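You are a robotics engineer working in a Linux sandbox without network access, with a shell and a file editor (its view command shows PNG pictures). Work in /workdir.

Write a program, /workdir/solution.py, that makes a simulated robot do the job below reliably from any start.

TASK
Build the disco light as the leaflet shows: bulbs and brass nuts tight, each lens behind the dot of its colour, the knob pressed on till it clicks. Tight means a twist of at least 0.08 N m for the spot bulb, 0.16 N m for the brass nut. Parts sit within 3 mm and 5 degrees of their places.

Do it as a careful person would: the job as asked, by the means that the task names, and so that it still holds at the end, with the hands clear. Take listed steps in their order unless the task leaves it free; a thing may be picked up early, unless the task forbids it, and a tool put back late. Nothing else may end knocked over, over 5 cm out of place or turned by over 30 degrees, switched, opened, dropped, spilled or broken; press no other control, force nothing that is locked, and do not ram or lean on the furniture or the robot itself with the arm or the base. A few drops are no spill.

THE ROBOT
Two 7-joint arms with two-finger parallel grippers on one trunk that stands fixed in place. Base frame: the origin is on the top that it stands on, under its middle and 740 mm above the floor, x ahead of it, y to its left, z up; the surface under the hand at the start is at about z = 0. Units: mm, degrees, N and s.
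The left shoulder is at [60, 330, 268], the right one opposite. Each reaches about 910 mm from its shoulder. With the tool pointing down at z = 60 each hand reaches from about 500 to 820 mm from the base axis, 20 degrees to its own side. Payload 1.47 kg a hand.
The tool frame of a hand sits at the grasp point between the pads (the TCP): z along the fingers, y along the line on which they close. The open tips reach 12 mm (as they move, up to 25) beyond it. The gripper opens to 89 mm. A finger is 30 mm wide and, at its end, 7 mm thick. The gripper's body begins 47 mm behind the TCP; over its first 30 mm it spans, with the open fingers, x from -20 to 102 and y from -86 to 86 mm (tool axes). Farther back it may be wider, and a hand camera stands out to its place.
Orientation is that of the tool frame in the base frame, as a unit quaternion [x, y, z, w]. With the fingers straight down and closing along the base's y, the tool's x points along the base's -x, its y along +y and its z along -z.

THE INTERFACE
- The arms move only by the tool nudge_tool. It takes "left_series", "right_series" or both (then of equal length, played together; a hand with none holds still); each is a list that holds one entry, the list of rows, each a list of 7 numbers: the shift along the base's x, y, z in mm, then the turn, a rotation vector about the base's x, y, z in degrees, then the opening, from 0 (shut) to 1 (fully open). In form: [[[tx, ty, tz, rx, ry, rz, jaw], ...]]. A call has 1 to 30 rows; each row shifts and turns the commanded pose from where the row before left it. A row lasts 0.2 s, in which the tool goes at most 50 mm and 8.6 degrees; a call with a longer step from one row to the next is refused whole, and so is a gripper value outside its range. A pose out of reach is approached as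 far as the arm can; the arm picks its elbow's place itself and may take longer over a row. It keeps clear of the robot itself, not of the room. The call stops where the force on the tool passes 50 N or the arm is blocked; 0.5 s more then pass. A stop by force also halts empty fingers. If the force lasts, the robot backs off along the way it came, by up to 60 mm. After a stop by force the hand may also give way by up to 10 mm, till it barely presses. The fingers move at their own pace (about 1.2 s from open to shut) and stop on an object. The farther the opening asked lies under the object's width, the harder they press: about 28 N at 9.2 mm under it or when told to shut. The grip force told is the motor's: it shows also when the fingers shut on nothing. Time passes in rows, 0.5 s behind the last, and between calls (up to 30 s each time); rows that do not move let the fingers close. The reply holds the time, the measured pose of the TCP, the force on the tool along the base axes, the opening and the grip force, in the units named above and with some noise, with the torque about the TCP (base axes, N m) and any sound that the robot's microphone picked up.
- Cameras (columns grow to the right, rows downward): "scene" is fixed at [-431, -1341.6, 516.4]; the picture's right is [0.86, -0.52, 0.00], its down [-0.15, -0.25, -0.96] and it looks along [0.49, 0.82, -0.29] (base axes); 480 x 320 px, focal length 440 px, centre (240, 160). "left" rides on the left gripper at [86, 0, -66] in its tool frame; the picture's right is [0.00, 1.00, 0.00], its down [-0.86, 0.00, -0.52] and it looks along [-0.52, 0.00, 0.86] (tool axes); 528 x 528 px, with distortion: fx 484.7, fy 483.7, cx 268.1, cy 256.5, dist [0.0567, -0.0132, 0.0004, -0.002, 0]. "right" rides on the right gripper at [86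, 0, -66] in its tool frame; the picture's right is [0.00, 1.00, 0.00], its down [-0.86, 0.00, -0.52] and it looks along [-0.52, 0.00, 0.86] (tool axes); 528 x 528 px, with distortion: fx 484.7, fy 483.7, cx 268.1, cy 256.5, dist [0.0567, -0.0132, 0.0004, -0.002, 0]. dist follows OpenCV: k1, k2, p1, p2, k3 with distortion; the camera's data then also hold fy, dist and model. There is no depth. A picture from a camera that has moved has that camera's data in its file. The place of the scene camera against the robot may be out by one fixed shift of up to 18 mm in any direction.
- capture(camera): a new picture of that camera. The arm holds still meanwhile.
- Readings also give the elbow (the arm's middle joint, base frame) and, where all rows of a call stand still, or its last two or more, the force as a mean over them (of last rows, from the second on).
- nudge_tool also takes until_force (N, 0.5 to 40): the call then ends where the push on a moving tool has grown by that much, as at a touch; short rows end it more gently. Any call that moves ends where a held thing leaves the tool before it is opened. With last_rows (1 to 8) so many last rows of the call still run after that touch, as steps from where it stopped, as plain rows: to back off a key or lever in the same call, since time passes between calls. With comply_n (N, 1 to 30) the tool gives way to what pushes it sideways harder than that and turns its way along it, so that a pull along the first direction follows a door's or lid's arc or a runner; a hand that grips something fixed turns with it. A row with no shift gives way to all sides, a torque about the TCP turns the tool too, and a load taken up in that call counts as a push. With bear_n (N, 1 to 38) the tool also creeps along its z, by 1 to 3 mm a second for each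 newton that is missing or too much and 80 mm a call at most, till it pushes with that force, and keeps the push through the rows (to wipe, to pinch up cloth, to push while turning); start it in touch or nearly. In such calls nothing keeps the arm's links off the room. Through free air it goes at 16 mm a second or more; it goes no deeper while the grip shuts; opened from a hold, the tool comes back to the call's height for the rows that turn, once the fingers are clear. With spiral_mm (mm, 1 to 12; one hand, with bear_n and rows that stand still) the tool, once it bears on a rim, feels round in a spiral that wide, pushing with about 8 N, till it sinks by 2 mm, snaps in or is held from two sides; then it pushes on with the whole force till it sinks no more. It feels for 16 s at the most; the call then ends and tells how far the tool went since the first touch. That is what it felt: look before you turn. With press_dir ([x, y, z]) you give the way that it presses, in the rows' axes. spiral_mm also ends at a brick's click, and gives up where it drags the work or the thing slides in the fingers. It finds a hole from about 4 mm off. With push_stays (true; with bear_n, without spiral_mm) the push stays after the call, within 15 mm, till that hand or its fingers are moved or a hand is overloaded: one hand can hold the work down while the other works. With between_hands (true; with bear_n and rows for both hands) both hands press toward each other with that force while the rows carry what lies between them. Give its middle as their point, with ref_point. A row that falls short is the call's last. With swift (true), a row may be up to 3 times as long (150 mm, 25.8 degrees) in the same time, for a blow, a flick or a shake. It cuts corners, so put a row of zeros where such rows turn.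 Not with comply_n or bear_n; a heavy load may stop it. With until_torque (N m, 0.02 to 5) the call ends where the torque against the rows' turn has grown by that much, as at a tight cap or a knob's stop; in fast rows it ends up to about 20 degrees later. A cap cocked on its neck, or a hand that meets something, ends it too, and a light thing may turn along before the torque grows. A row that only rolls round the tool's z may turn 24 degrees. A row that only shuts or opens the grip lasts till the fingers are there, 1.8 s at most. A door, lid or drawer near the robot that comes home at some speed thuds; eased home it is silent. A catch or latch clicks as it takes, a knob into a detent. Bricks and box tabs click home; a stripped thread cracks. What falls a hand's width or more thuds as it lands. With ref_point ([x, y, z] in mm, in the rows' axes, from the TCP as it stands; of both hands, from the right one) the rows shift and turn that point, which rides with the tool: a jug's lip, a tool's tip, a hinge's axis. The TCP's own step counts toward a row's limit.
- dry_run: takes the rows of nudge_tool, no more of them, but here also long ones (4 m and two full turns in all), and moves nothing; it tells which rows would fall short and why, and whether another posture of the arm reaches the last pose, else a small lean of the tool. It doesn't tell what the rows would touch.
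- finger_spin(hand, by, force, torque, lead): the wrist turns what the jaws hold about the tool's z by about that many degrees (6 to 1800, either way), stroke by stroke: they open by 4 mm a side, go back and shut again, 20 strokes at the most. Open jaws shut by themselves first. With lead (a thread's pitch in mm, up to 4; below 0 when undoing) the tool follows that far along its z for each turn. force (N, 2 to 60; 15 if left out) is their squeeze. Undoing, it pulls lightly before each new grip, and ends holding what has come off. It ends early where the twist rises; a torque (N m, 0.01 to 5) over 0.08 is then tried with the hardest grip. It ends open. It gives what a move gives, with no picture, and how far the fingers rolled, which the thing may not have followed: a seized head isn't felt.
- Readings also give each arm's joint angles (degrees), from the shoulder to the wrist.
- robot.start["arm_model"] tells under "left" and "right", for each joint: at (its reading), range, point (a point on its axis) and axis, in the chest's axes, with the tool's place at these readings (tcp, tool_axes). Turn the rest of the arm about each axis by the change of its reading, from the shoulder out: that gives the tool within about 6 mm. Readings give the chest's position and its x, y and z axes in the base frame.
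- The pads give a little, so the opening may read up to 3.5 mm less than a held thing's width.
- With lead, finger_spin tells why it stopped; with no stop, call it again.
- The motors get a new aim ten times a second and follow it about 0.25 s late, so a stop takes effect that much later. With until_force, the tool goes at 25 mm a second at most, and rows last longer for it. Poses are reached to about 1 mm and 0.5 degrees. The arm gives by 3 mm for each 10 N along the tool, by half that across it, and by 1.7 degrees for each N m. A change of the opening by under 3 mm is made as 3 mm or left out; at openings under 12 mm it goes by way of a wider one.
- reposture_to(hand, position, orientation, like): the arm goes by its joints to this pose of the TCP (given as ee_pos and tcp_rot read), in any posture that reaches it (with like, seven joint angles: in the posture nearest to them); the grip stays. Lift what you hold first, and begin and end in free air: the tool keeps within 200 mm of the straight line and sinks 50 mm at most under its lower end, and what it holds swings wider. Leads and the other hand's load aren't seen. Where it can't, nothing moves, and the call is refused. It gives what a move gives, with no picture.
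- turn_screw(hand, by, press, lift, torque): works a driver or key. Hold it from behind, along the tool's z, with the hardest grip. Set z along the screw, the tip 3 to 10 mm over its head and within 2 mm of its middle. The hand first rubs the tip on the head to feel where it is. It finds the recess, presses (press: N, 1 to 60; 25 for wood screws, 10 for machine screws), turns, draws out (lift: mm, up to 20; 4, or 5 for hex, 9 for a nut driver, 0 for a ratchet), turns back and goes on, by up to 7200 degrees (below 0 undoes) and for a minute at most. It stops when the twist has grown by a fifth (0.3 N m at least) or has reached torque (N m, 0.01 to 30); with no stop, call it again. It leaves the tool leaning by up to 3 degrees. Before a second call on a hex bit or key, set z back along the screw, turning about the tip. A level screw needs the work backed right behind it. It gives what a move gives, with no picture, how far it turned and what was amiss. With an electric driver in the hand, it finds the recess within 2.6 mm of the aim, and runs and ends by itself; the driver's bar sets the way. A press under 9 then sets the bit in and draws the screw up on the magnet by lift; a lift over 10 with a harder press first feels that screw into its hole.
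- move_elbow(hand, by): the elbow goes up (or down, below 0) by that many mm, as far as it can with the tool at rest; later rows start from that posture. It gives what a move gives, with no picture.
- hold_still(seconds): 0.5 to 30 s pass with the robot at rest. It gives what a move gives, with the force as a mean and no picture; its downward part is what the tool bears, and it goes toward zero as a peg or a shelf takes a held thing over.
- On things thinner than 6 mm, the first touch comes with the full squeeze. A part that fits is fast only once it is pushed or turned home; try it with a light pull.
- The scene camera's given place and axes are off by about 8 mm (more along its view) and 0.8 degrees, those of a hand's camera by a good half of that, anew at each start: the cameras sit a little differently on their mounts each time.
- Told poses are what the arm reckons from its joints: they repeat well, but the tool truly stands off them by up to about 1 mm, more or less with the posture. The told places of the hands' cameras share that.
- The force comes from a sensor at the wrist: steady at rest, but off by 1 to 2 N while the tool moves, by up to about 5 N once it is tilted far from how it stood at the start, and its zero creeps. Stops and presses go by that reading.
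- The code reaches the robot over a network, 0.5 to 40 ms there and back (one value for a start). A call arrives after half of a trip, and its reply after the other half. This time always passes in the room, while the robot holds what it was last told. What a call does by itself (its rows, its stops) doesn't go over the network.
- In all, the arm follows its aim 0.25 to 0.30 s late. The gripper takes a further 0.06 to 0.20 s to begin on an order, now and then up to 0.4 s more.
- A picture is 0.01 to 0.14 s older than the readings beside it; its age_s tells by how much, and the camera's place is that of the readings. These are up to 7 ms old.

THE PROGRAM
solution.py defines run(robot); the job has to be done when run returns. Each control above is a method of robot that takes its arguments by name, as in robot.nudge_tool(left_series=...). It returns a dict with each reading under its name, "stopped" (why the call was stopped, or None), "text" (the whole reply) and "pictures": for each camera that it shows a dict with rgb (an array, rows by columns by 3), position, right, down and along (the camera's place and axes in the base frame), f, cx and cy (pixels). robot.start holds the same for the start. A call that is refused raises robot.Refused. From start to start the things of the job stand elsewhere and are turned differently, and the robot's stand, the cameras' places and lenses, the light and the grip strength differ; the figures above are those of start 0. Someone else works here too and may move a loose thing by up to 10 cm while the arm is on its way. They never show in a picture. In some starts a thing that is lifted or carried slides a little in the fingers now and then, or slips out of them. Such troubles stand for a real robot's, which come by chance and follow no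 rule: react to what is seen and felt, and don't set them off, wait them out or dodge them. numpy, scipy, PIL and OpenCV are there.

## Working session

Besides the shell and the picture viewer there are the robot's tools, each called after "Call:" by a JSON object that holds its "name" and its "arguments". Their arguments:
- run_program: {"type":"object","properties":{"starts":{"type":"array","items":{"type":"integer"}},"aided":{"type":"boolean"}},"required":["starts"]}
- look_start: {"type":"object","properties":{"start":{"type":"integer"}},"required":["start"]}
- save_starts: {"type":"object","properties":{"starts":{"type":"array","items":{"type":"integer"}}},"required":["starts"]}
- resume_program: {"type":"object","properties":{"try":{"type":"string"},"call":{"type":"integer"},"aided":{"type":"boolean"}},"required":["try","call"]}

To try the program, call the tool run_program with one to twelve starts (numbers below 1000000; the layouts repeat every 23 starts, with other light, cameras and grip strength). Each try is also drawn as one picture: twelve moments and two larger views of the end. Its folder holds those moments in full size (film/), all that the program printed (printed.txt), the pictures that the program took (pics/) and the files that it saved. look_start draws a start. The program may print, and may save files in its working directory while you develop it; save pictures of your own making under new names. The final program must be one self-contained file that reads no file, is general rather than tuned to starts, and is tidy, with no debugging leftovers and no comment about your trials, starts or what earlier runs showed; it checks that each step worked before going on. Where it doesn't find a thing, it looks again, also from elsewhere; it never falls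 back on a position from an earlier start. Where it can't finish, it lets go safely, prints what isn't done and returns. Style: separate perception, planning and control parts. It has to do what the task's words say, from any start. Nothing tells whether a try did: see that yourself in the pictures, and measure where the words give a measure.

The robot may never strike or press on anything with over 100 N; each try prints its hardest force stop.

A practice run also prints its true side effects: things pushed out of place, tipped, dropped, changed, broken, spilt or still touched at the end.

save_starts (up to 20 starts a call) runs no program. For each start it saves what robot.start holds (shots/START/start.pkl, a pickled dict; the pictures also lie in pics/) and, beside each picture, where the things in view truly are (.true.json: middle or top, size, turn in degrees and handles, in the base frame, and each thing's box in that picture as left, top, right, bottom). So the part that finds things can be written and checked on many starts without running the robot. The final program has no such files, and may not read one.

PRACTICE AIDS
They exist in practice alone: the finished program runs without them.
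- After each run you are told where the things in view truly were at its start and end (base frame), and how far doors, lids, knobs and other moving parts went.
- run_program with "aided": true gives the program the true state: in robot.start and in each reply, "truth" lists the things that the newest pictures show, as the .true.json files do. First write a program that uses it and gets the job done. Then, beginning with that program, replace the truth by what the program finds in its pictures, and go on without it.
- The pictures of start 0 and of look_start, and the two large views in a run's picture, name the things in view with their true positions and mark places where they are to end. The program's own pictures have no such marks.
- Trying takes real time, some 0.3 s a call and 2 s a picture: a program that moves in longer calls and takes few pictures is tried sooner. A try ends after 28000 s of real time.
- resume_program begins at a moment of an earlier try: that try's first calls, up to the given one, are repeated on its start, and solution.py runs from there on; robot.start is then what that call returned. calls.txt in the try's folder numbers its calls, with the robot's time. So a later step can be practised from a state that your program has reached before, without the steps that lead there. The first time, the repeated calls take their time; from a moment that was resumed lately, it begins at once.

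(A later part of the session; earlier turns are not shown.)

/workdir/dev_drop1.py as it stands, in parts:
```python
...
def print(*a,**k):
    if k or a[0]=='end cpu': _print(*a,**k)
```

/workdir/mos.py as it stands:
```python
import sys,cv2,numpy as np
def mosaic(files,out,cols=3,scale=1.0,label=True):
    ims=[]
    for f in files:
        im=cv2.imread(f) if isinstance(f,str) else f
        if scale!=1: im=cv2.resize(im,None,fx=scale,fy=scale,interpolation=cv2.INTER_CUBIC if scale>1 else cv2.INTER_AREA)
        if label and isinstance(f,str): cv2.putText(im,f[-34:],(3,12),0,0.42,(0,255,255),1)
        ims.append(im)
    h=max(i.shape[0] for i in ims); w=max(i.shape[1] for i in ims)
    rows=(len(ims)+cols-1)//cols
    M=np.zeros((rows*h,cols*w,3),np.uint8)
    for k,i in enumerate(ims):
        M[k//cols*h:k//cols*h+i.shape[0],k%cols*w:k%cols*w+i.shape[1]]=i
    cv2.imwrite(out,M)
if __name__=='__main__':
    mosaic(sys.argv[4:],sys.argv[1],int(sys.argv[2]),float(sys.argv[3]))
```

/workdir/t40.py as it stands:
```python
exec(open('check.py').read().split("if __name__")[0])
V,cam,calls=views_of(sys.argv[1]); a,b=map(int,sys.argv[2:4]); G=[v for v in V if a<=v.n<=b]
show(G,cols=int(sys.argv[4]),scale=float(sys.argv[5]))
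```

```bash
cd /workdir && cat src/f_job.py; cat src/e_control.py
```

```text
# ======================================================================================
# The job
# ======================================================================================

ATTEMPTS = 6  # at one step
SUSPECTS = 4  # that are looked at closely for one missing part
SCREW_RUN = 720  # degrees after which the arm takes up its posture afresh


class Builder:
    """Does the leaflet's steps with the right arm; the left one only gets out of the way."""

    def __init__(self, robot):
        self.arm, self.left_arm = Arm(robot, 'right'), Arm(robot, 'left')
        self.camera, self.bench = Camera(), Bench()
        self.planner = Planner(self.bench, self.arm.kinematics)
        self.todo = seats_in_order(LENS_COLOURS)
        self.survey_shifts = itertools.cycle((0, 7, -7, 4, -4))
        self.origin = None  # the station at which the held part was taken
        self.trouble_spot = MIDDLE  # where the hand was when the step in work first went wrong
        self.rolled = Counter()  # how far the part on each seat has been screwed

    # ---- Getting about and looking ----

    def way_to(self, goal):
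        arm = self.arm
        return self.planner.route(arm.aim, arm.joints, goal, arm.width, arm.held)

    def travel(self, goal):
        arm = self.arm
        arm.withdraw()
        while True:  # the arm picks its own posture as it backs off, so the way may have to be planned again
            (first, posture), *stages = need(self.way_to(goal), 'there is no clear way')
            arm.move(first)
            if np.abs(arm.joints - posture).max() < 20:
                break
        for stage in stages:
            arm.swing(*stage)
        arm.move(goal)

    def go_over(self, options):
        """Travel to the easiest of the stations that options() lists. It is shunned from now on, unless it is left."""
        for _ in range(ATTEMPTS):
            station = need(next((each for each in options() if self.way_to(each.hover)), None),
                           'the hand cannot get there')
            self.planner.shunned.append(station.low)
            self.travel(station.hover)
            if self.arm.reaches([station.above, station.low]):
                return station
        raise Setback('the arm does not reach there')

    def leave(self):
        """Go back up from a station at which the work has gone well."""
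        self.planner.shunned.pop()
        self.arm.withdraw()

    def look(self):
        return View(self.arm.picture(), self.arm.pose.place, self.arm.width, self.camera)

    def look_from(self, poses):
        views = []
        for pose in filter(self.way_to, poses):
            self.travel(pose)
            if self.arm.opening < FULL_OPENING:
                self.arm.open_to(FULL_OPENING)
            views.append(self.look())
        return views

    def make_room(self):
        for arm in (self.arm, self.left_arm):
            arm.move(Pose((*arm.aim.place[:2], ABOVE_ALL), arm.aim.axes))
        self.left_arm.swing(LEFT_PARKED, self.left_arm.kinematics.posture(LEFT_PARKED))

    def survey(self):
        """Look over the whole bench: for the case, the leaflet, the seat in work and the loose parts."""
        bench, camera = self.bench, self.camera
        views = need(self.look_from(survey_poses(next(self.survey_shifts))), 'the hand cannot get about')
        if not camera.is_calibrated:
            camera.learn_colour(views)
        need(bench.find_case(views), 'the case is not to be seen')
        bench.top, bench.bare = bare_spots(views, 15), bare_spots(views, 70)
        bench.find_leaflet(views)
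        need(bench.leaflet, 'the leaflet is not to be seen')
        if camera.is_calibrated:
            bench.check_seat(views, self.todo[0])
            bench.check_stock(views)
        else:
            views += self.look_from(calibration_poses(bench.case))
            bench.case = calibrate(camera, views, bench.case)
            need(camera.is_calibrated, 'the case does not look as it should')
            self.todo = seats_in_order(bench.dot_colours(views))
            bench.take_stock(views, [seat.kind for seat in self.todo])
        for kind, count in Counter(seat.kind for seat in self.todo if seat not in bench.fitted).items():
            if len(bench.stock(kind)) < count:
                self.hunt(kind, count, views)

    def hunt(self, kind, count, views):
        """Look closely at the likeliest suspects within reach, till that many parts of the kind are in stock."""
        suspects = self.bench.suspects(views, kind, self.trouble_spot)
        reachable = (rough for rough in suspects if len(self.planner.poses_round(rough.place)) > 1)
        for rough in itertools.islice(reachable, SUSPECTS):
            self.inspect(kind, rough, views)
            if len(self.bench.stock(kind)) == count:
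                break

    def inspect(self, kind, rough, far_views=()):
        """Look from all sides at what may be a part that has been moved or has fallen."""
        views = self.look_from(self.planner.poses_round(rough.place))
        self.bench.identify([*views, *far_views] if len(views) < 4 or kind is PLATE else views, kind, rough)

    # ---- Moving a part ----

    def fetch(self, kind, options):
        arm, bench = self.arm, self.bench
        arm.open_to(open_for(kind))
        station = self.go_over(options)
        part = station.part
        if station.opening != arm.opening:
            arm.open_to(station.opening)
        for stretch in (attrgetter('hover', 'above'), attrgetter('above', 'low')):
            need(bench.track_part(self.look(), part), f'the {kind.name} is not where it was')
            station.base = part.pose
            need(not arm.descend(*stretch(station)), f'the hand met something on its way to the {kind.name}')
        need(arm.clasp(station.opening - 2 * FINGER_GAP), f'the fingers missed the {kind.name}')
        bench.loose.remove(part)
        self.origin = station
        arm.held = Part(kind, station.grip.inverse())
        arm.held.pose = first_hold(self.look(), arm.held)
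        self.leave()

    def lay_down(self, station):
        """Lower the held part till it bears, and let go; gives the pose of its middle."""
        arm = self.arm
        self.travel(station.hover)
        if not arm.descend(station.hover, station.above):
            arm.descend(station.above, station.low.raised(-8), step=2)
        middle = arm.pose * arm.held.pose * Pose(arm.held.kind.middle)
        arm.open_to(station.opening)
        arm.withdraw()
        return middle

    def make_ready(self, seat):
        """Turn a fallen part over, or bring one out into the open, till one grip can take it to the seat."""
        kind = seat.kind
        for _ in range(ATTEMPTS):
            parts = need(self.bench.stock(kind), f'the {kind.name} is not to be seen')
            if any(self.planner.for_taking(seat)):
                return
            need(kind.is_round, f'the {kind.name} is out of reach')
            self.fetch(kind, lambda: self.planner.for_turning(parts[0]))
            self.inspect(kind, self.lay_down(self.origin.sequel))
        raise Setback(f'the {kind.name} cannot be stood up')

    def aim_again(self, seat, station):
        """Correct the station by a picture of the held part and the case; False if the case is not there."""
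        view, held = self.look(), self.arm.held
        held.pose = present_hold(view, held) or held.pose
        is_there = self.bench.track_case(view, seat, held)
        station.base, station.grip = self.bench.case * seat.pose(seat.kind.seated), held.pose.inverse()
        return is_there

    def set_down(self, station, spiral=3):
        """Lower the held part by feel; True if it comes to bear at the height where it belongs."""
        arm = self.arm

        def is_down():
            return (arm.pose * arm.held.pose).place[2] < station.base.place[2] + arm.held.kind.slack

        touched = arm.descend(station.above, station.low.raised(-5), step=2)
        if touched and not is_down():
            arm.seek_hole(spiral)
        return touched and is_down()

    def put_on(self, seat):
        arm, kind = self.arm, seat.kind
        station = self.go_over(lambda: self.planner.for_placing(seat, arm.held.pose.inverse()))
        need(self.aim_again(seat, station), 'the case is not where it was')
        need(not arm.descend(station.hover, station.above), f'the {kind.name} met something over the case')
        for spiral in (3, 5, 7):
            self.aim_again(seat, station)
            if self.set_down(station, spiral):
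                break
            arm.withdraw(1)
        else:
            raise Setback(f'the {kind.name} does not go on')
        self.bench.fitted[seat], self.rolled[seat] = seat.pose(kind.seated), 0
        arm.open_to(open_for(kind))
        self.leave()

    # ---- Making it fast ----

    def press_home(self, seat):
        arm = self.arm
        arm.open_to(0)
        station = self.go_over(lambda: self.planner.for_pressing(seat))
        need(not arm.descend(station.hover, station.above)
             and arm.descend(station.above, station.low.raised(-6), step=2), 'the fingers missed the knob')
        for force in (20, 30):
            if 'snap' not in arm.sounds:
                arm.press(force)
        need('snap' in arm.sounds, 'the knob did not click')
        self.leave()

    def screw_down(self, seat):
        arm, kind = self.arm, seat.kind
        due, tight = 360 * (kind.seated - kind.home) / kind.pitch, False
        while not tight:
            need(self.rolled[seat] < 2 * due, f'the {kind.name} does not come tight')
            self.bench.fitted[seat] = seat.pose(np.interp(self.rolled[seat], (0, due), (kind.seated, kind.home)))
            arm.open_to(open_for(kind))
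            station = self.go_over(lambda: self.planner.for_screwing(seat))
            need(not arm.descend(station.hover, station.above) and not arm.descend(station.above, station.low),
                 f'the hand met something on its way to the {kind.name}')
            rolled, tight = arm.screw(kind, SCREW_RUN)
            self.rolled[seat] += rolled
            need(rolled or tight, f'the {kind.name} cannot be turned')
            self.leave()
        need(self.rolled[seat] > 0.7 * due, f'the {kind.name} sticks before it is down')

    # ---- All together ----

    def fit_part(self, seat):
        bench, kind = self.bench, seat.kind
        is_new = seat not in bench.fitted
        if is_new:
            self.make_ready(seat)
            self.fetch(kind, lambda: self.planner.for_taking(seat))
            self.put_on(seat)
        if kind is KNOB:
            self.press_home(seat)
        if kind.torque:
            self.screw_down(seat)
        bench.fitted[seat] = seat.pose(kind.home)
        need(not is_new or bench.shows_on(self.look(), seat), f'the {kind.name} does not show in its place')

    def free_hand(self):
        arm = self.arm
        if arm.held:
            self.lay_down(self.origin)
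        elif arm.width > arm.opening + 2:
            arm.open_to(arm.width + 2 * FINGER_GAP)
        arm.withdraw()

    def build(self):
        """Work through the seats. After a setback the hand is freed and the bench is surveyed afresh."""
        self.make_room()
        setbacks = 0
        while self.todo:
            try:
                self.free_hand()
                self.survey()
                while self.todo:
                    self.fit_part(self.todo[0])
                    del self.todo[0]
                    setbacks = 0
            except Setback as setback:
                if not setbacks:
                    self.trouble_spot = self.arm.pose.place
                setbacks += 1
                if setbacks == ATTEMPTS:
                    raise
                print('Trying again:', setback)

    def stand_down(self):
        self.free_hand()
        self.travel(RIGHT_PARKED)


def run(robot):
    builder = Builder(robot)
    for step in (builder.build, builder.stand_down):
        try:
            step()
        except Setback as setback:
            print('Stopped:', setback)
    if builder.todo:
        print('Not done:', ', '.join(seat.kind.name for seat in builder.todo))


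# ======================================================================================
# Control
# ======================================================================================

SQUEEZE = 11.0  # how far under a part's width the fingers are sent
TOUCH = 5.0  # the push that counts as a touch
STILL = np.zeros(6)


class Setback(Exception):
    """A step did not work out."""


class Refusal(Setback):
    """The robot would not make a move."""


def need(success, trouble):
    if not success:
        raise Setback(trouble)
    return success


def row_between(start, end):
    return np.r_[end.place - start.place, turn_vector(end.axes @ start.axes.T)]


class Arm:
    """Moves one arm and its fingers, and keeps what the robot last told of them."""

    def __init__(self, robot, hand):
        self.robot, self.hand = robot, hand
        self.reply = robot.start
        self.kinematics = Kinematics(robot.start['arm_model'][hand], np.array(robot.start['chest position']))
        self.aim = self.pose
        self.opening = FULL_OPENING
        self.held = None  # the part in the fingers, with its pose in the tool's frame
        self.way_out = []  # (direction, height) of the stretches that lead back into free air, the last one first
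        self.sounds = ''

    def reading(self, name):
        return self.reply[f'{self.hand}_{name}']

    @property
    def pose(self):
        return Pose(self.reading('ee_pos'), Rotation.from_quat(self.reading('tcp_rot')).as_matrix())

    @property
    def joints(self):
        return np.array(self.reading('joint angles'), float)

    @property
    def width(self):
        return float(self.reading('gripper_width'))

    def _ask(self, control, **arguments):
        try:
            return getattr(self.robot, control)(**arguments)
        except self.robot.Refused as refusal:
            raise Refusal(f'the robot refused a move: {refusal}') from refusal

    def _act(self, control, aim=None, **arguments):
        """Run a control; gives why it was stopped. Rows count from the aim, which the readings scatter round."""
        self.reply = self._ask(control, **arguments)
        self.sounds += str(self.reply.get('heard') or '')
        stopped = str(self.reply['stopped'] or '')
        if aim and not stopped and np.linalg.norm(aim.place - self.pose.place) > 6:
            stopped = 'the arm fell short'
        self.aim = between(aim, self.pose, 0.3) if aim and not stopped else self.pose
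        if self.held and (self.width < self.opening + SQUEEZE - 4 or 'left the tool' in stopped):
            kind, self.held = self.held.kind, None
            raise Setback(f'the {kind.name} slipped out of the fingers')
        return stopped

    def _series(self, rows):
        return {f'{self.hand}_series': [[[*map(float, row), self.opening / FULL_OPENING] for row in rows]]}

    def _glide(self, target, step, **options):
        start, whole = self.aim, row_between(self.aim, target)
        count = int(np.ceil(max(np.linalg.norm(whole[:3]) / step, np.linalg.norm(whole[3:]) / 7)))
        for done in range(0, count if np.abs(whole).max() > 0.25 else 0, 30):
            rows = min(30, count - done)
            aim = between(start, target, (done + rows) / count)
            if stopped := self._act('nudge_tool', aim, **self._series([whole / count] * rows), **options):
                return stopped
        return ''

    def reaches(self, poses):
        """Whether the robot reckons that the tool can go straight from pose to pose."""
        rows = [row_between(*pair) for pair in zip([self.aim, *poses], poses)]
        return 'fall short' not in self._ask('dry_run', **self._series(rows))['text']

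    def move(self, target):
        """Go straight to the target, through free air."""
        need(not self._glide(target, 30), 'the hand was stopped on its way')

    def feel(self, target, step=2.0):
        """Go gently toward the target; True at a touch."""
        stopped = self._glide(target, step, until_force=TOUCH)
        need(not stopped or 'force' in stopped, 'the hand was stopped on its way')
        return bool(stopped)

    def descend(self, start, end, step=5.0):
        """Feel the way down from start to end, and note the way back; True at a touch."""
        self.move(start)
        self.way_out.append((start.place - end.place, start.place[2]))
        return self.feel(end, step)

    def withdraw(self, keep=0):
        """Go back the way that the hand came down, but for its first `keep` stretches."""
        while len(self.way_out) > keep:
            direction, height = self.way_out[-1]
            self.move(self.aim.shifted(direction * max(height - self.aim.place[2], 0) / direction[2]))
            self.way_out.pop()

    def _reposture(self, pose, joints):
        return self._act('reposture_to', pose, hand=self.hand, position=pose.place.tolist(), like=joints.tolist(),
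                         orientation=Rotation.from_matrix(pose.axes).as_quat().tolist())

    def swing(self, goal, joints):
        """Go by the joints, in short legs. A leg that the robot finds no way for is gone in straight pieces."""
        postures = np.linspace(self.joints, joints, int(abs(joints[0] - self.joints[0]) / 50) + 2)
        for pose, start, end in zip([*map(self.kinematics.tool_pose, postures[1:-1]), goal], postures, postures[1:]):
            try:
                stopped = self._reposture(pose, end)
            except Refusal:
                for piece in [*map(self.kinematics.tool_pose, np.linspace(start, end, 7)[1:-1]), pose]:
                    self.move(piece)
                continue
            if stopped:
                self._reposture(self.kinematics.tool_pose(start), start)
                raise Setback('the arm was stopped on its way')

    def open_to(self, opening):
        self.held, self.opening = None, float(np.clip(opening, 0, FULL_OPENING))
        self._act('nudge_tool', self.aim, **self._series([STILL]))

    def clasp(self, width):
        """Shut the fingers on a part of this width; False if they do not meet one."""
        self.open_to(width - SQUEEZE)
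        return abs(self.width - width) < 3

    def press(self, force):
        """Push straight down for a while, then ease off."""
        self._act('nudge_tool', **self._series([STILL] * 15), bear_n=force, press_dir=[0, 0, -1])
        self._act('nudge_tool', **self._series([np.r_[UP * 0.2 * force, 0, 0, 0]] * 2))

    def seek_hole(self, radius):
        """Press down what the fingers hold and feel round with it till it sinks."""
        self._act('nudge_tool', **self._series([STILL] * 5), bear_n=10, spiral_mm=radius, press_dir=[0, 0, -1])

    def screw(self, kind, degrees):
        """Screw the part that stands between the fingers; gives how far they rolled and whether it came tight."""
        stopped = self._act('finger_spin', hand=self.hand, by=degrees, force=15, torque=kind.torque, lead=kind.pitch)
        rolled = self.reply.get('fingers rolled', 0)
        self.open_to(open_for(kind))
        slipping = rolled < degrees / 2 and re.search(r'slip, at about ([\d.]+)', stopped)
        return rolled, 'rose to the torque' in stopped or bool(slipping) and float(slipping[1]) > 0.8 * kind.torque

    def picture(self):
        return self._ask('capture', camera=self.hand)['pictures'][self.hand]
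```

```bash
cd /workdir && export OMP_NUM_THREADS=1; python3 t40.py 043_start170 457 540 5 0.5; ls -la v | tail -5
```

```text
-rw-r--r--  1 agent agent    1464 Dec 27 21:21 t15b.txt
-rw-r--r--  1 agent agent    2781 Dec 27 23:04 t22a.txt
-rw-r--r--  1 agent agent    2833 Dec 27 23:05 t22b.txt
-rw-r--r--  1 agent agent    1724 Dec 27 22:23 t6a.txt
-rw-r--r--  1 agent agent    1631 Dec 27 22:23 t6b.txt
```

View /workdir/v/a.png

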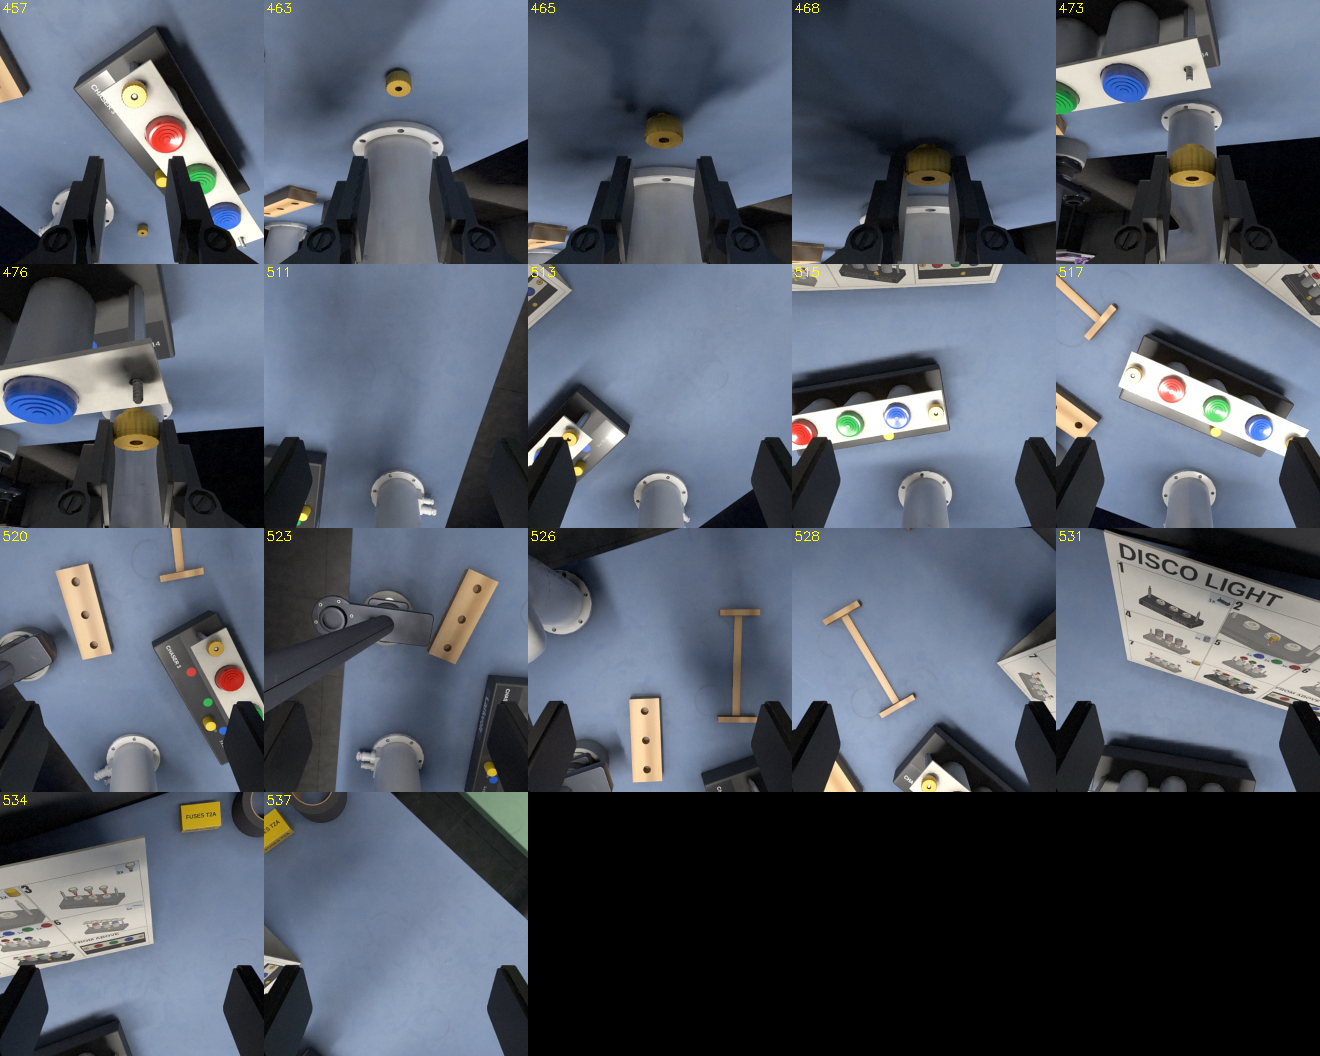

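```bash
cd /workdir && cat dev.py | head -70; sed -n 1,197p src/b_things.py
```

```text
import glob,pickle,time,sys,json,os
for _f in sorted(glob.glob('/workdir/src/*.py')): exec(compile(open(_f).read(),_f,'exec'))
from mos import mosaic
np.set_printoptions(precision=2,suppress=True,linewidth=190)
KINDS={k.name:k for k in (KNOB,BULB,BARREL,PLATE,NUT,*LENSES.values())}
TRUE={'speed knob':KNOB,'brass nut':NUT,'spot bulb':BULB,'lamp barrel':BARREL,'front plate':PLATE,**{c+' lens':LENSES[c] for c in LENS_COLOURS}}
def PP(p): return None if p is None else Pose(*p)
def bench_of(l):
    b=Bench(); b.case=PP(l['case']); b.leaflet=PP(l['leaflet']); b.loose=[Part(KINDS[n],PP(p)) for n,p in l['loose']]
    b.fitted={Seat(KINDS[n],x,y):PP(p) for n,x,y,p in l['fitted']}; b.bulb_holes=l.get('holes') or [p.pose.place for p in b.loose if p.kind is BULB]
    return b
def loadrun(path,fresh=False):
    """views of a logged run; each has .n .tag .truth .log"""
    path=path if os.path.exists(path) else 'runs/'+path
    log=pickle.load(open(path+'/log.pkl','rb')); cam=Camera(); V=[]
    files=[f for f in sorted(glob.glob(path+'/pics/*_right.png'),key=lambda f:int(os.path.basename(f).split('_')[0])) if not os.path.basename(f).startswith('000')]
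    files=files[len(files)-len(log):]
    for l,f in zip(log,files):
        pic=json.load(open(f[:-3]+'json')); pic['rgb']=cv2.imread(f)[...,::-1]
        v=View(pic,l['p'],l['w'],cam); v.n=l['n']; v.tag=l['tag']; v.truth=l.get('truth') or []; v.log=l; v.file=f; V.append(v)
        v.held=l['held'] and Part(KINDS[l['held'][0]],PP(l['held'][1]))
    if not fresh: cam.mount=PP(log[-1]['mount']); cam.bench_colour=log[-1]['colour']
    if cam.bench_colour is None: cam.learn_colour(V[:11])
    return V,cam
def kin(s):
    st=pickle.load(open(f'shots/{s%23}/start.pkl','rb')); return Kinematics(st['arm_model']['right'],np.array(st['chest position']))
def overlay(v,shape,pose,hiding=(),scale=3,pad=14,size=None,gamma=0.7,text=''):
    e=Edges(v,shape,pose,hiding)
    if len(e.points)<3: return np.zeros((50,50,3),'u1')
    e.match(2.0)
    lo=np.maximum(e.spots.min(0)-pad,0).astype(int); hi=np.minimum(e.spots.max(0)+pad,528).astype(int)
    if size: scale=size/max(hi-lo)
    im=(255*(v.rgb[lo[1]:hi[1],lo[0]:hi[0],::-1]/255)**gamma).astype('u1'); im=cv2.resize(im,None,fx=scale,fy=scale,interpolation=cv2.INTER_CUBIC)
    ok=(np.abs(e.misses(pose))<1.2)&(e.weight>0)
    for s,o in zip(e.spots,ok): cv2.circle(im,tuple(np.round((s-lo+0.5)*scale-0.5).astype(int).tolist()),1,(255,0,255) if o else (0,255,255),-1)
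    cv2.putText(im,text or str(getattr(v,'n','')),(2,12),0,0.45,(255,255,255),1)
    return im
def show(views,out='v/a.png',cols=3,scale=0.8,gamma=0.8):
    ims=[]
    for v in views:
        im=cv2.resize((255*(v.rgb[...,::-1]/255)**gamma).astype('u1'),None,fx=scale,fy=scale,interpolation=cv2.INTER_AREA)
        cv2.putText(im,f"{v.n} {v.tag[-30:]}",(2,12),0,0.42,(0,255,255),1); ims.append(im)
    mosaic(ims,out,cols,1)
def strays(runs):
    """(run, kind, truth, close views, survey views, bench)"""
    import itertools as it
    for r in runs:
        V,cam=loadrun(r); cam.is_calibrated=True
        for key,g in it.groupby(enumerate(V),key=lambda iv:str(iv[1].log.get('stray'))):
            g=list(g)
            if key!='None':
                i=g[0][0]
                while V[i-1].log.get('stray'): i-=1
                t=g[0][1].log['stray']; yield r,TRUE[t['name']],t,[v for _,v in g],V[i-11:i],bench_of(g[0][1].log)
def crop(v,c,half,size=170):
    p=v.project(np.array(c,float)); h=half*v.focal[0]/np.linalg.norm(v.eye.place-c)
    M=np.array([[size/2/h,0,size/2-p[0]*size/2/h],[0,size/2/h,size/2-p[1]*size/2/h]])
    return cv2.warpAffine((255*(v.rgb[...,::-1]/255)**0.8).astype('u1'),M,(size,size),flags=cv2.INTER_CUBIC)
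R31=sorted(os.path.basename(r) for r in glob.glob('/workdir/runs/031_*'))


# ---- The things of the job ----

@dataclass(eq=False)
class Shape:
    """Convex pieces, as corner points in the thing's own frame, and further edges that show on it."""
    pieces: list
    marks: list = field(default_factory=list)
    under: list = field(default_factory=list)  # marks that show from below


def lathe(*profile, centre=(0.0, 0.0)):
    """Convex piece turned from (radius, height) pairs."""
    return np.vstack([ring(radius, height, centre=centre) for radius, height in profile])


@dataclass(eq=False)
class Pattern:
    """How a thing looks from above: a tint that fills `inside` and is missing `around`."""
    tint: str
    height: float
    size: float
    inside: Callable
    around: Callable
    least: float = 0.3
    floor: float = 0.0
    yaws: tuple = (0,)


def rings(inner, outer, centres=(0,)):
    return lambda x, y: np.any([(np.hypot(x - c, y) >= inner) & (np.hypot(x - c, y) <= outer)
                                for c in centres], axis=0)


def strip(length, near, far):
    return lambda x, y: (np.abs(x) <= length / 2) & (y >= near) & (y <= far)


# The case's frame: origin on the bench under its middle, x along its length, y toward the sockets.
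LAMP_X, LAMP_Y, DOT_Y, POST_X, SHAFT = (-75, 0, 75), 20, -24, (-135, 135), (37.5, -42)
CASE_TOP = 50
LENS_COLOURS = ('red', 'green', 'blue')

CASE_BOX = np.vstack([box_corners((-155, 155), (-65, 65), (6, CASE_TOP - 2.2)),
                      box_corners((-152.8, 152.8), (-62.8, 62.8), (4, CASE_TOP))])
DOTS = [ring(9.1, CASE_TOP, centre=(x, DOT_Y)) for x in LAMP_X]
SOCKETS = [ring(radius, 64, centre=(x, LAMP_Y)) for x in LAMP_X for radius in (21, 8.7)]
POSTS = [lathe((5.5, CASE_TOP), (5.5, 129), (3, 147), centre=(x, LAMP_Y)) for x in POST_X]
STUDS = [lathe((2.9, 134), (2.9, 146), (2, 147), centre=(x, LAMP_Y)) for x in POST_X]
BARE_CASE = Shape([], DOTS + SOCKETS)
CASE_PATTERN = Pattern('foreign', 40, 196, strip(300, -60, 60),
                       lambda x, y: strip(350, -85, 85)(x, y) & ~strip(322, -71, 71)(x, y), 0.25,
                       yaws=tuple(range(0, 180, 3)))
SOCKETS_PATTERN = Pattern('white', 62, 108, rings(12, 21, LAMP_X), rings(26, 32, LAMP_X), 0.3,
                          yaws=tuple(range(0, 180, 4)))
LEAFLET_PATTERN = Pattern('paper', 0, 250, strip(420, 2, 70),
                          lambda x, y: strip(480, -25, 25)(x, y) & ~strip(424, -2, 25)(x, y), 0.3,
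                          yaws=tuple(range(0, 360, 3)))


ROUND_GRIPS = (*((lean, 0, 0) for lean in (0, 10, -10, 20, -20, 27, -30, 35, -40, 50, -50)),
               (25, -5, 0), (25, -10, 0), (35, -6, 0), (15, 0, 5), (20, 0, 5), (28, 0, 5))


@dataclass(eq=False)
class Kind:
    """A sort of part. Its frame has the origin in the middle of its underside."""
    name: str
    shape: Shape
    pattern: Pattern
    width: float  # between the pads
    grip: float  # lowest that the pads may reach
    entry: float  # height of its underside where it begins to go onto the case,
    seated: float  # where it comes to rest by itself,
    home: float  # and where it ends
    slack: float = 2.0  # how far short of seated it may be let go
    torque: float = 0.0  # to which it is screwed
    pitch: float = 0.0
    grips: tuple = ROUND_GRIPS  # lean of the hand, and how far along the part's x and z it is shifted
    turns: tuple = tuple(range(0, 360, 15))  # that leave it the same
    swings: tuple = (90, 72)  # by which it may be turned over at one go without rolling back

    @property
    def size(self):
        return np.vstack(self.shape.pieces).max(axis=0)

    @property
    def standing(self):
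        """What shows of it where it waits: a bulb's cap is sunk in its block."""
        return replace(self.shape, pieces=self.shape.pieces[self is BULB:])

    @property
    def middle(self):
        """Of what shows of it."""
        return UP * (np.vstack(self.standing.pieces)[:, 2].min() + self.size[2]) / 2

    @property
    def widest(self):
        """The heights at which it is widest."""
        points = np.vstack(self.shape.pieces)
        return points[points[:, 0] == self.size[0], 2]

    @property
    def patch(self):
        """How it looks from above whichever way up it lies."""
        if not self.is_round:
            return self.pattern
        inner, outer = min(self.size - self.middle), np.linalg.norm((self.size - self.middle)[1:])
        return Pattern('foreign' if self is BARREL else self.pattern.tint, 0, outer + 10,
                       rings(0, inner), rings(outer + 3, outer + 9))

    @property
    def is_round(self):
        return len(self.turns) > 2

    @property
    def depth(self):
        """How far it sinks by itself."""
        return self.entry - self.seated


KNOB = Kind('knob', Shape([lathe((10.5, 0), (10.5, 17.5), (9.5, 19))], [ring(10, 18.3)],
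                          [ring(10.4, 0), ring(4.5, 0)]),
            Pattern('yellow', 12, 24, rings(0, 9), rings(17, 22), 0.45),
            width=21, grip=6, entry=64.5, seated=53.5, home=52, slack=5)
BULB = Kind('bulb', Shape([lathe((7, 0), (7, 22)), lathe((7, 22), (19.5, 47), (19.5, 57.6), (8, 64))],
                          [ring(19.7, 57.6)]),
            Pattern('white', 64, 30, rings(0, 16), rings(23, 29), 0.4, floor=6),
            width=39, grip=45, entry=64, seated=59.5, home=50.5, torque=0.12, pitch=2.82)
BARREL = Kind('barrel', Shape([lathe((26, 0), (26, 76))], [ring(23.7, 76), ring(26.2, 76)],
                              [ring(23.7, 0), ring(26.2, 0)]),
              Pattern('bright', 76, 28, rings(23.5, 26.5), rings(17, 22), 0.15),
              width=52, grip=48, entry=114.5, seated=50, home=50)
LENS_SHAPE = Shape([lathe((22, 0), (26, 7), (26, 10)), lathe((21, 10), (21, 22), (18.8, 25.3), (8, 28.5))],
                   [ring(18.8, 25.3)], [ring(22.5, 0)])
LENSES = {colour: Kind(f'{colour} lens', LENS_SHAPE, Pattern(colour, 14, 40, rings(0, 23), rings(32, 38), 0.35),
                       width=42, grip=12, entry=126, seated=118.5, home=118.5, swings=(110,))
          for colour in LENS_COLOURS}
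PLATE = Kind('front plate',
             Shape([box_corners((-150, 150), (-29, 29), (0, 4))], [ring(21.8, 3.5, centre=(x, 0)) for x in LAMP_X]),
             Pattern('white', 18, 166, lambda x, y: strip(296, -27, 27)(x, y) & ~rings(0, 24, LAMP_X)(x, y),
                     lambda x, y: strip(324, -40, 40)(x, y) & ~strip(308, -33, 33)(x, y) | rings(0, 18, LAMP_X)(x, y),
                     floor=14, yaws=tuple(range(0, 180, 3))),
             width=58, grip=-5, entry=147, seated=129, home=129,
             grips=tuple(itertools.product((0, 15, -15), (0, 20, -20, 37, -37, 55, -55, 72, -72, 90, -90), (0, 6))),
             turns=(0, 180))
PLATE_SLICES = [box_corners((x - 2.5, x + 2.5), (side * hole, side * 29), (0, 4))
                for x in np.arange(-147.5, 150, 5) for side in (1, -1)
                for hole in [np.sqrt(max(21.8 ** 2 - (np.abs(x - np.array(LAMP_X)).min() + 2.5) ** 2, 0))]]
NUT = Kind('nut', Shape([lathe((7, 0), (7, 4)), lathe((11.7, 4), (11.7, 15), (11.2, 16))],
                        [ring(11.2, 16), ring(2.8, 16)], [ring(7, 0), ring(4, 0), ring(11.5, 4)]),
           Pattern('yellow', 10, 24, rings(0, 10), rings(17, 22), 0.45),
           width=23.5, grip=4, entry=147, seated=140, home=133, slack=3, torque=0.24, pitch=1.0)


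@dataclass(eq=False)
class Part:
    kind: Kind
    pose: Pose

    @property
    def middle(self):
        return self.pose(self.kind.middle)

    @property
    def is_ready(self):
        """Whether one grip takes it from here to its seat. A bulb cannot be stood up, so it may lie."""
        return self.pose.tilt < (85 if self.kind is BULB else 30)

    def covers(self, place):
        reach = self.kind.size - self.kind.middle + (9, 9, 3)
        return (np.abs(self.pose.inverse()(place) - self.kind.middle) < reach).all()

    def pieces(self):
        """The convex pieces by which it hides what lies behind it."""
        return [self.pose(piece) for piece in (PLATE_SLICES if self.kind is PLATE else self.kind.shape.pieces)]


@dataclass(eq=False)
class Seat:
    """Where a part belongs, in the case's frame."""
    kind: Kind
    x: float
    y: float

    def pose(self, height):
        return Pose((self.x, self.y, height))


def seats_in_order(dot_colours):
    """The leaflet's steps; dot_colours are those of the dots at LAMP_X."""
    lamps = list(zip(LAMP_X, dot_colours))[::-1]
    return ([Seat(KNOB, *SHAFT)]
            + [Seat(kind, x, LAMP_Y) for kind in (BULB, BARREL) for x, _ in lamps]
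            + [Seat(LENSES[colour], x, LAMP_Y) for x, colour in lamps]
            + [Seat(PLATE, 0, LAMP_Y)] + [Seat(NUT, x, LAMP_Y) for x in POST_X])
```

```bash
cd /workdir && cat > t46.py <<'E'
import cv2,glob,numpy as np
from mos import mosaic
ims=[]
for r in sorted(glob.glob('runs/043_*')):
    f=cv2.imread(r+'/film.png'); last=f[400:600,960:1270]
    fs=sorted(glob.glob(r+'/film/*'))
    big=cv2.imread([x for x in fs if 'scene' in x or True][-1])
    print(r,fs[-1],big.shape)
    h,w=big.shape[:2]
    im=big[int(h*.3):int(h*.85),int(w*.3):int(w*.85)]
    im=cv2.resize((255*(im/255)**0.7).astype('u1'),(400,266),interpolation=cv2.INTER_CUBIC)
    cv2.putText(im,r[-3:],(2,16),0,0.6,(0,255,255),1); ims.append(im)
mosaic(ims,'v/a.png',4,1)
E
python3 t46.py; for r in runs/043_*; do cmp $r/solution.py solution.py && echo "$r: $(cat $r/printed.txt | tr '\n' ';')"; done
python3 -m py_compile solution.py && grep -nE "open\(|pickle|imwrite|imread|truth|TODO|debug|start [0-9]|np\.load|np\.save" solution.py; grep -n "^import\|^from" solution.py; grep -n "print(" solution.py
```

```text
runs/043_start166 runs/043_start166/film/11_1284s.png (400, 640, 3)
runs/043_start167 runs/043_start167/film/11_1609s.png (400, 640, 3)
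runs/043_start169 runs/043_start169/film/11_1239s.png (400, 640, 3)
runs/043_start170 runs/043_start170/film/11_1332s.png (400, 640, 3)
runs/043_start171 runs/043_start171/film/11_1261s.png (400, 640, 3)
runs/043_start172 runs/043_start172/film/11_1391s.png (400, 640, 3)
runs/043_start173 runs/043_start173/film/11_1286s.png (400, 640, 3)
runs/043_start174 runs/043_start174/film/11_1387s.png (400, 640, 3)
runs/043_start175 runs/043_start175/film/11_1266s.png (400, 640, 3)
runs/043_start176 runs/043_start176/film/11_1290s.png (400, 640, 3)
runs/043_start177 runs/043_start177/film/11_1300s.png (400, 640, 3)
runs/043_start178 runs/043_start178/film/11_1266s.png (400, 640, 3)
runs/043_start166: 
runs/043_start167: Trying again: the barrel slipped out of the fingers;Trying again: the barrel is not where it was;Trying again: the nut slipped out of the fingers;
runs/043_start169: 
runs/043_start170: Trying again: the hand met something on its way to the nut;
runs/043_start171: 
runs/043_start172: Trying again: the blue lens slipped out of the fingers;
runs/043_start173: 
runs/043_start174: Trying again: the nut is not where it was;
runs/043_start175: 
runs/043_start176: 
runs/043_start177: 
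runs/043_start178: 
1100:    def is_open(first, last):
1112:        if is_open(firsts[i], lasts[j]):
1115:        first, last = (next((end for end in ends if is_open(end, via)), None) for ends in (firsts, lasts))
7:import itertools
8:import re
9:from collections import Counter
10:from dataclasses import dataclass, field, replace
11:from functools import cached_property, lru_cache
12:from operator import attrgetter, itemgetter
13:from typing import Callable
15:import cv2
16:import numpy as np
17:from scipy.optimize import least_squares
18:from scipy.spatial import ConvexHull
19:from scipy.spatial.transform import Rotation
1741:                print('Trying again:', setback)
1754:            print('Stopped:', setback)
1756:        print('Not done:', ', '.join(seat.kind.name for seat in builder.todo))
```

View /workdir/v/a.png

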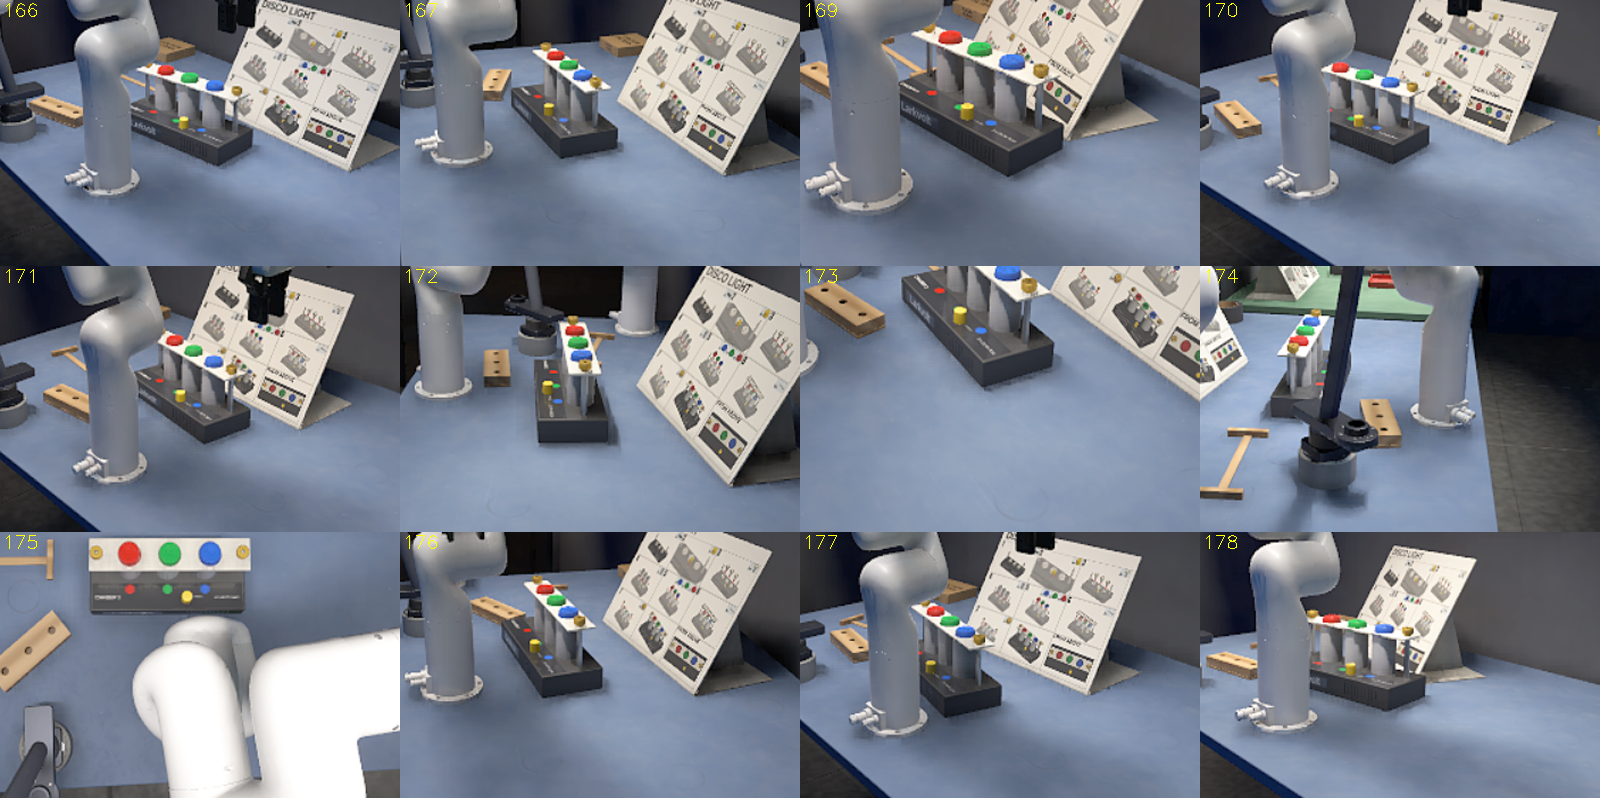

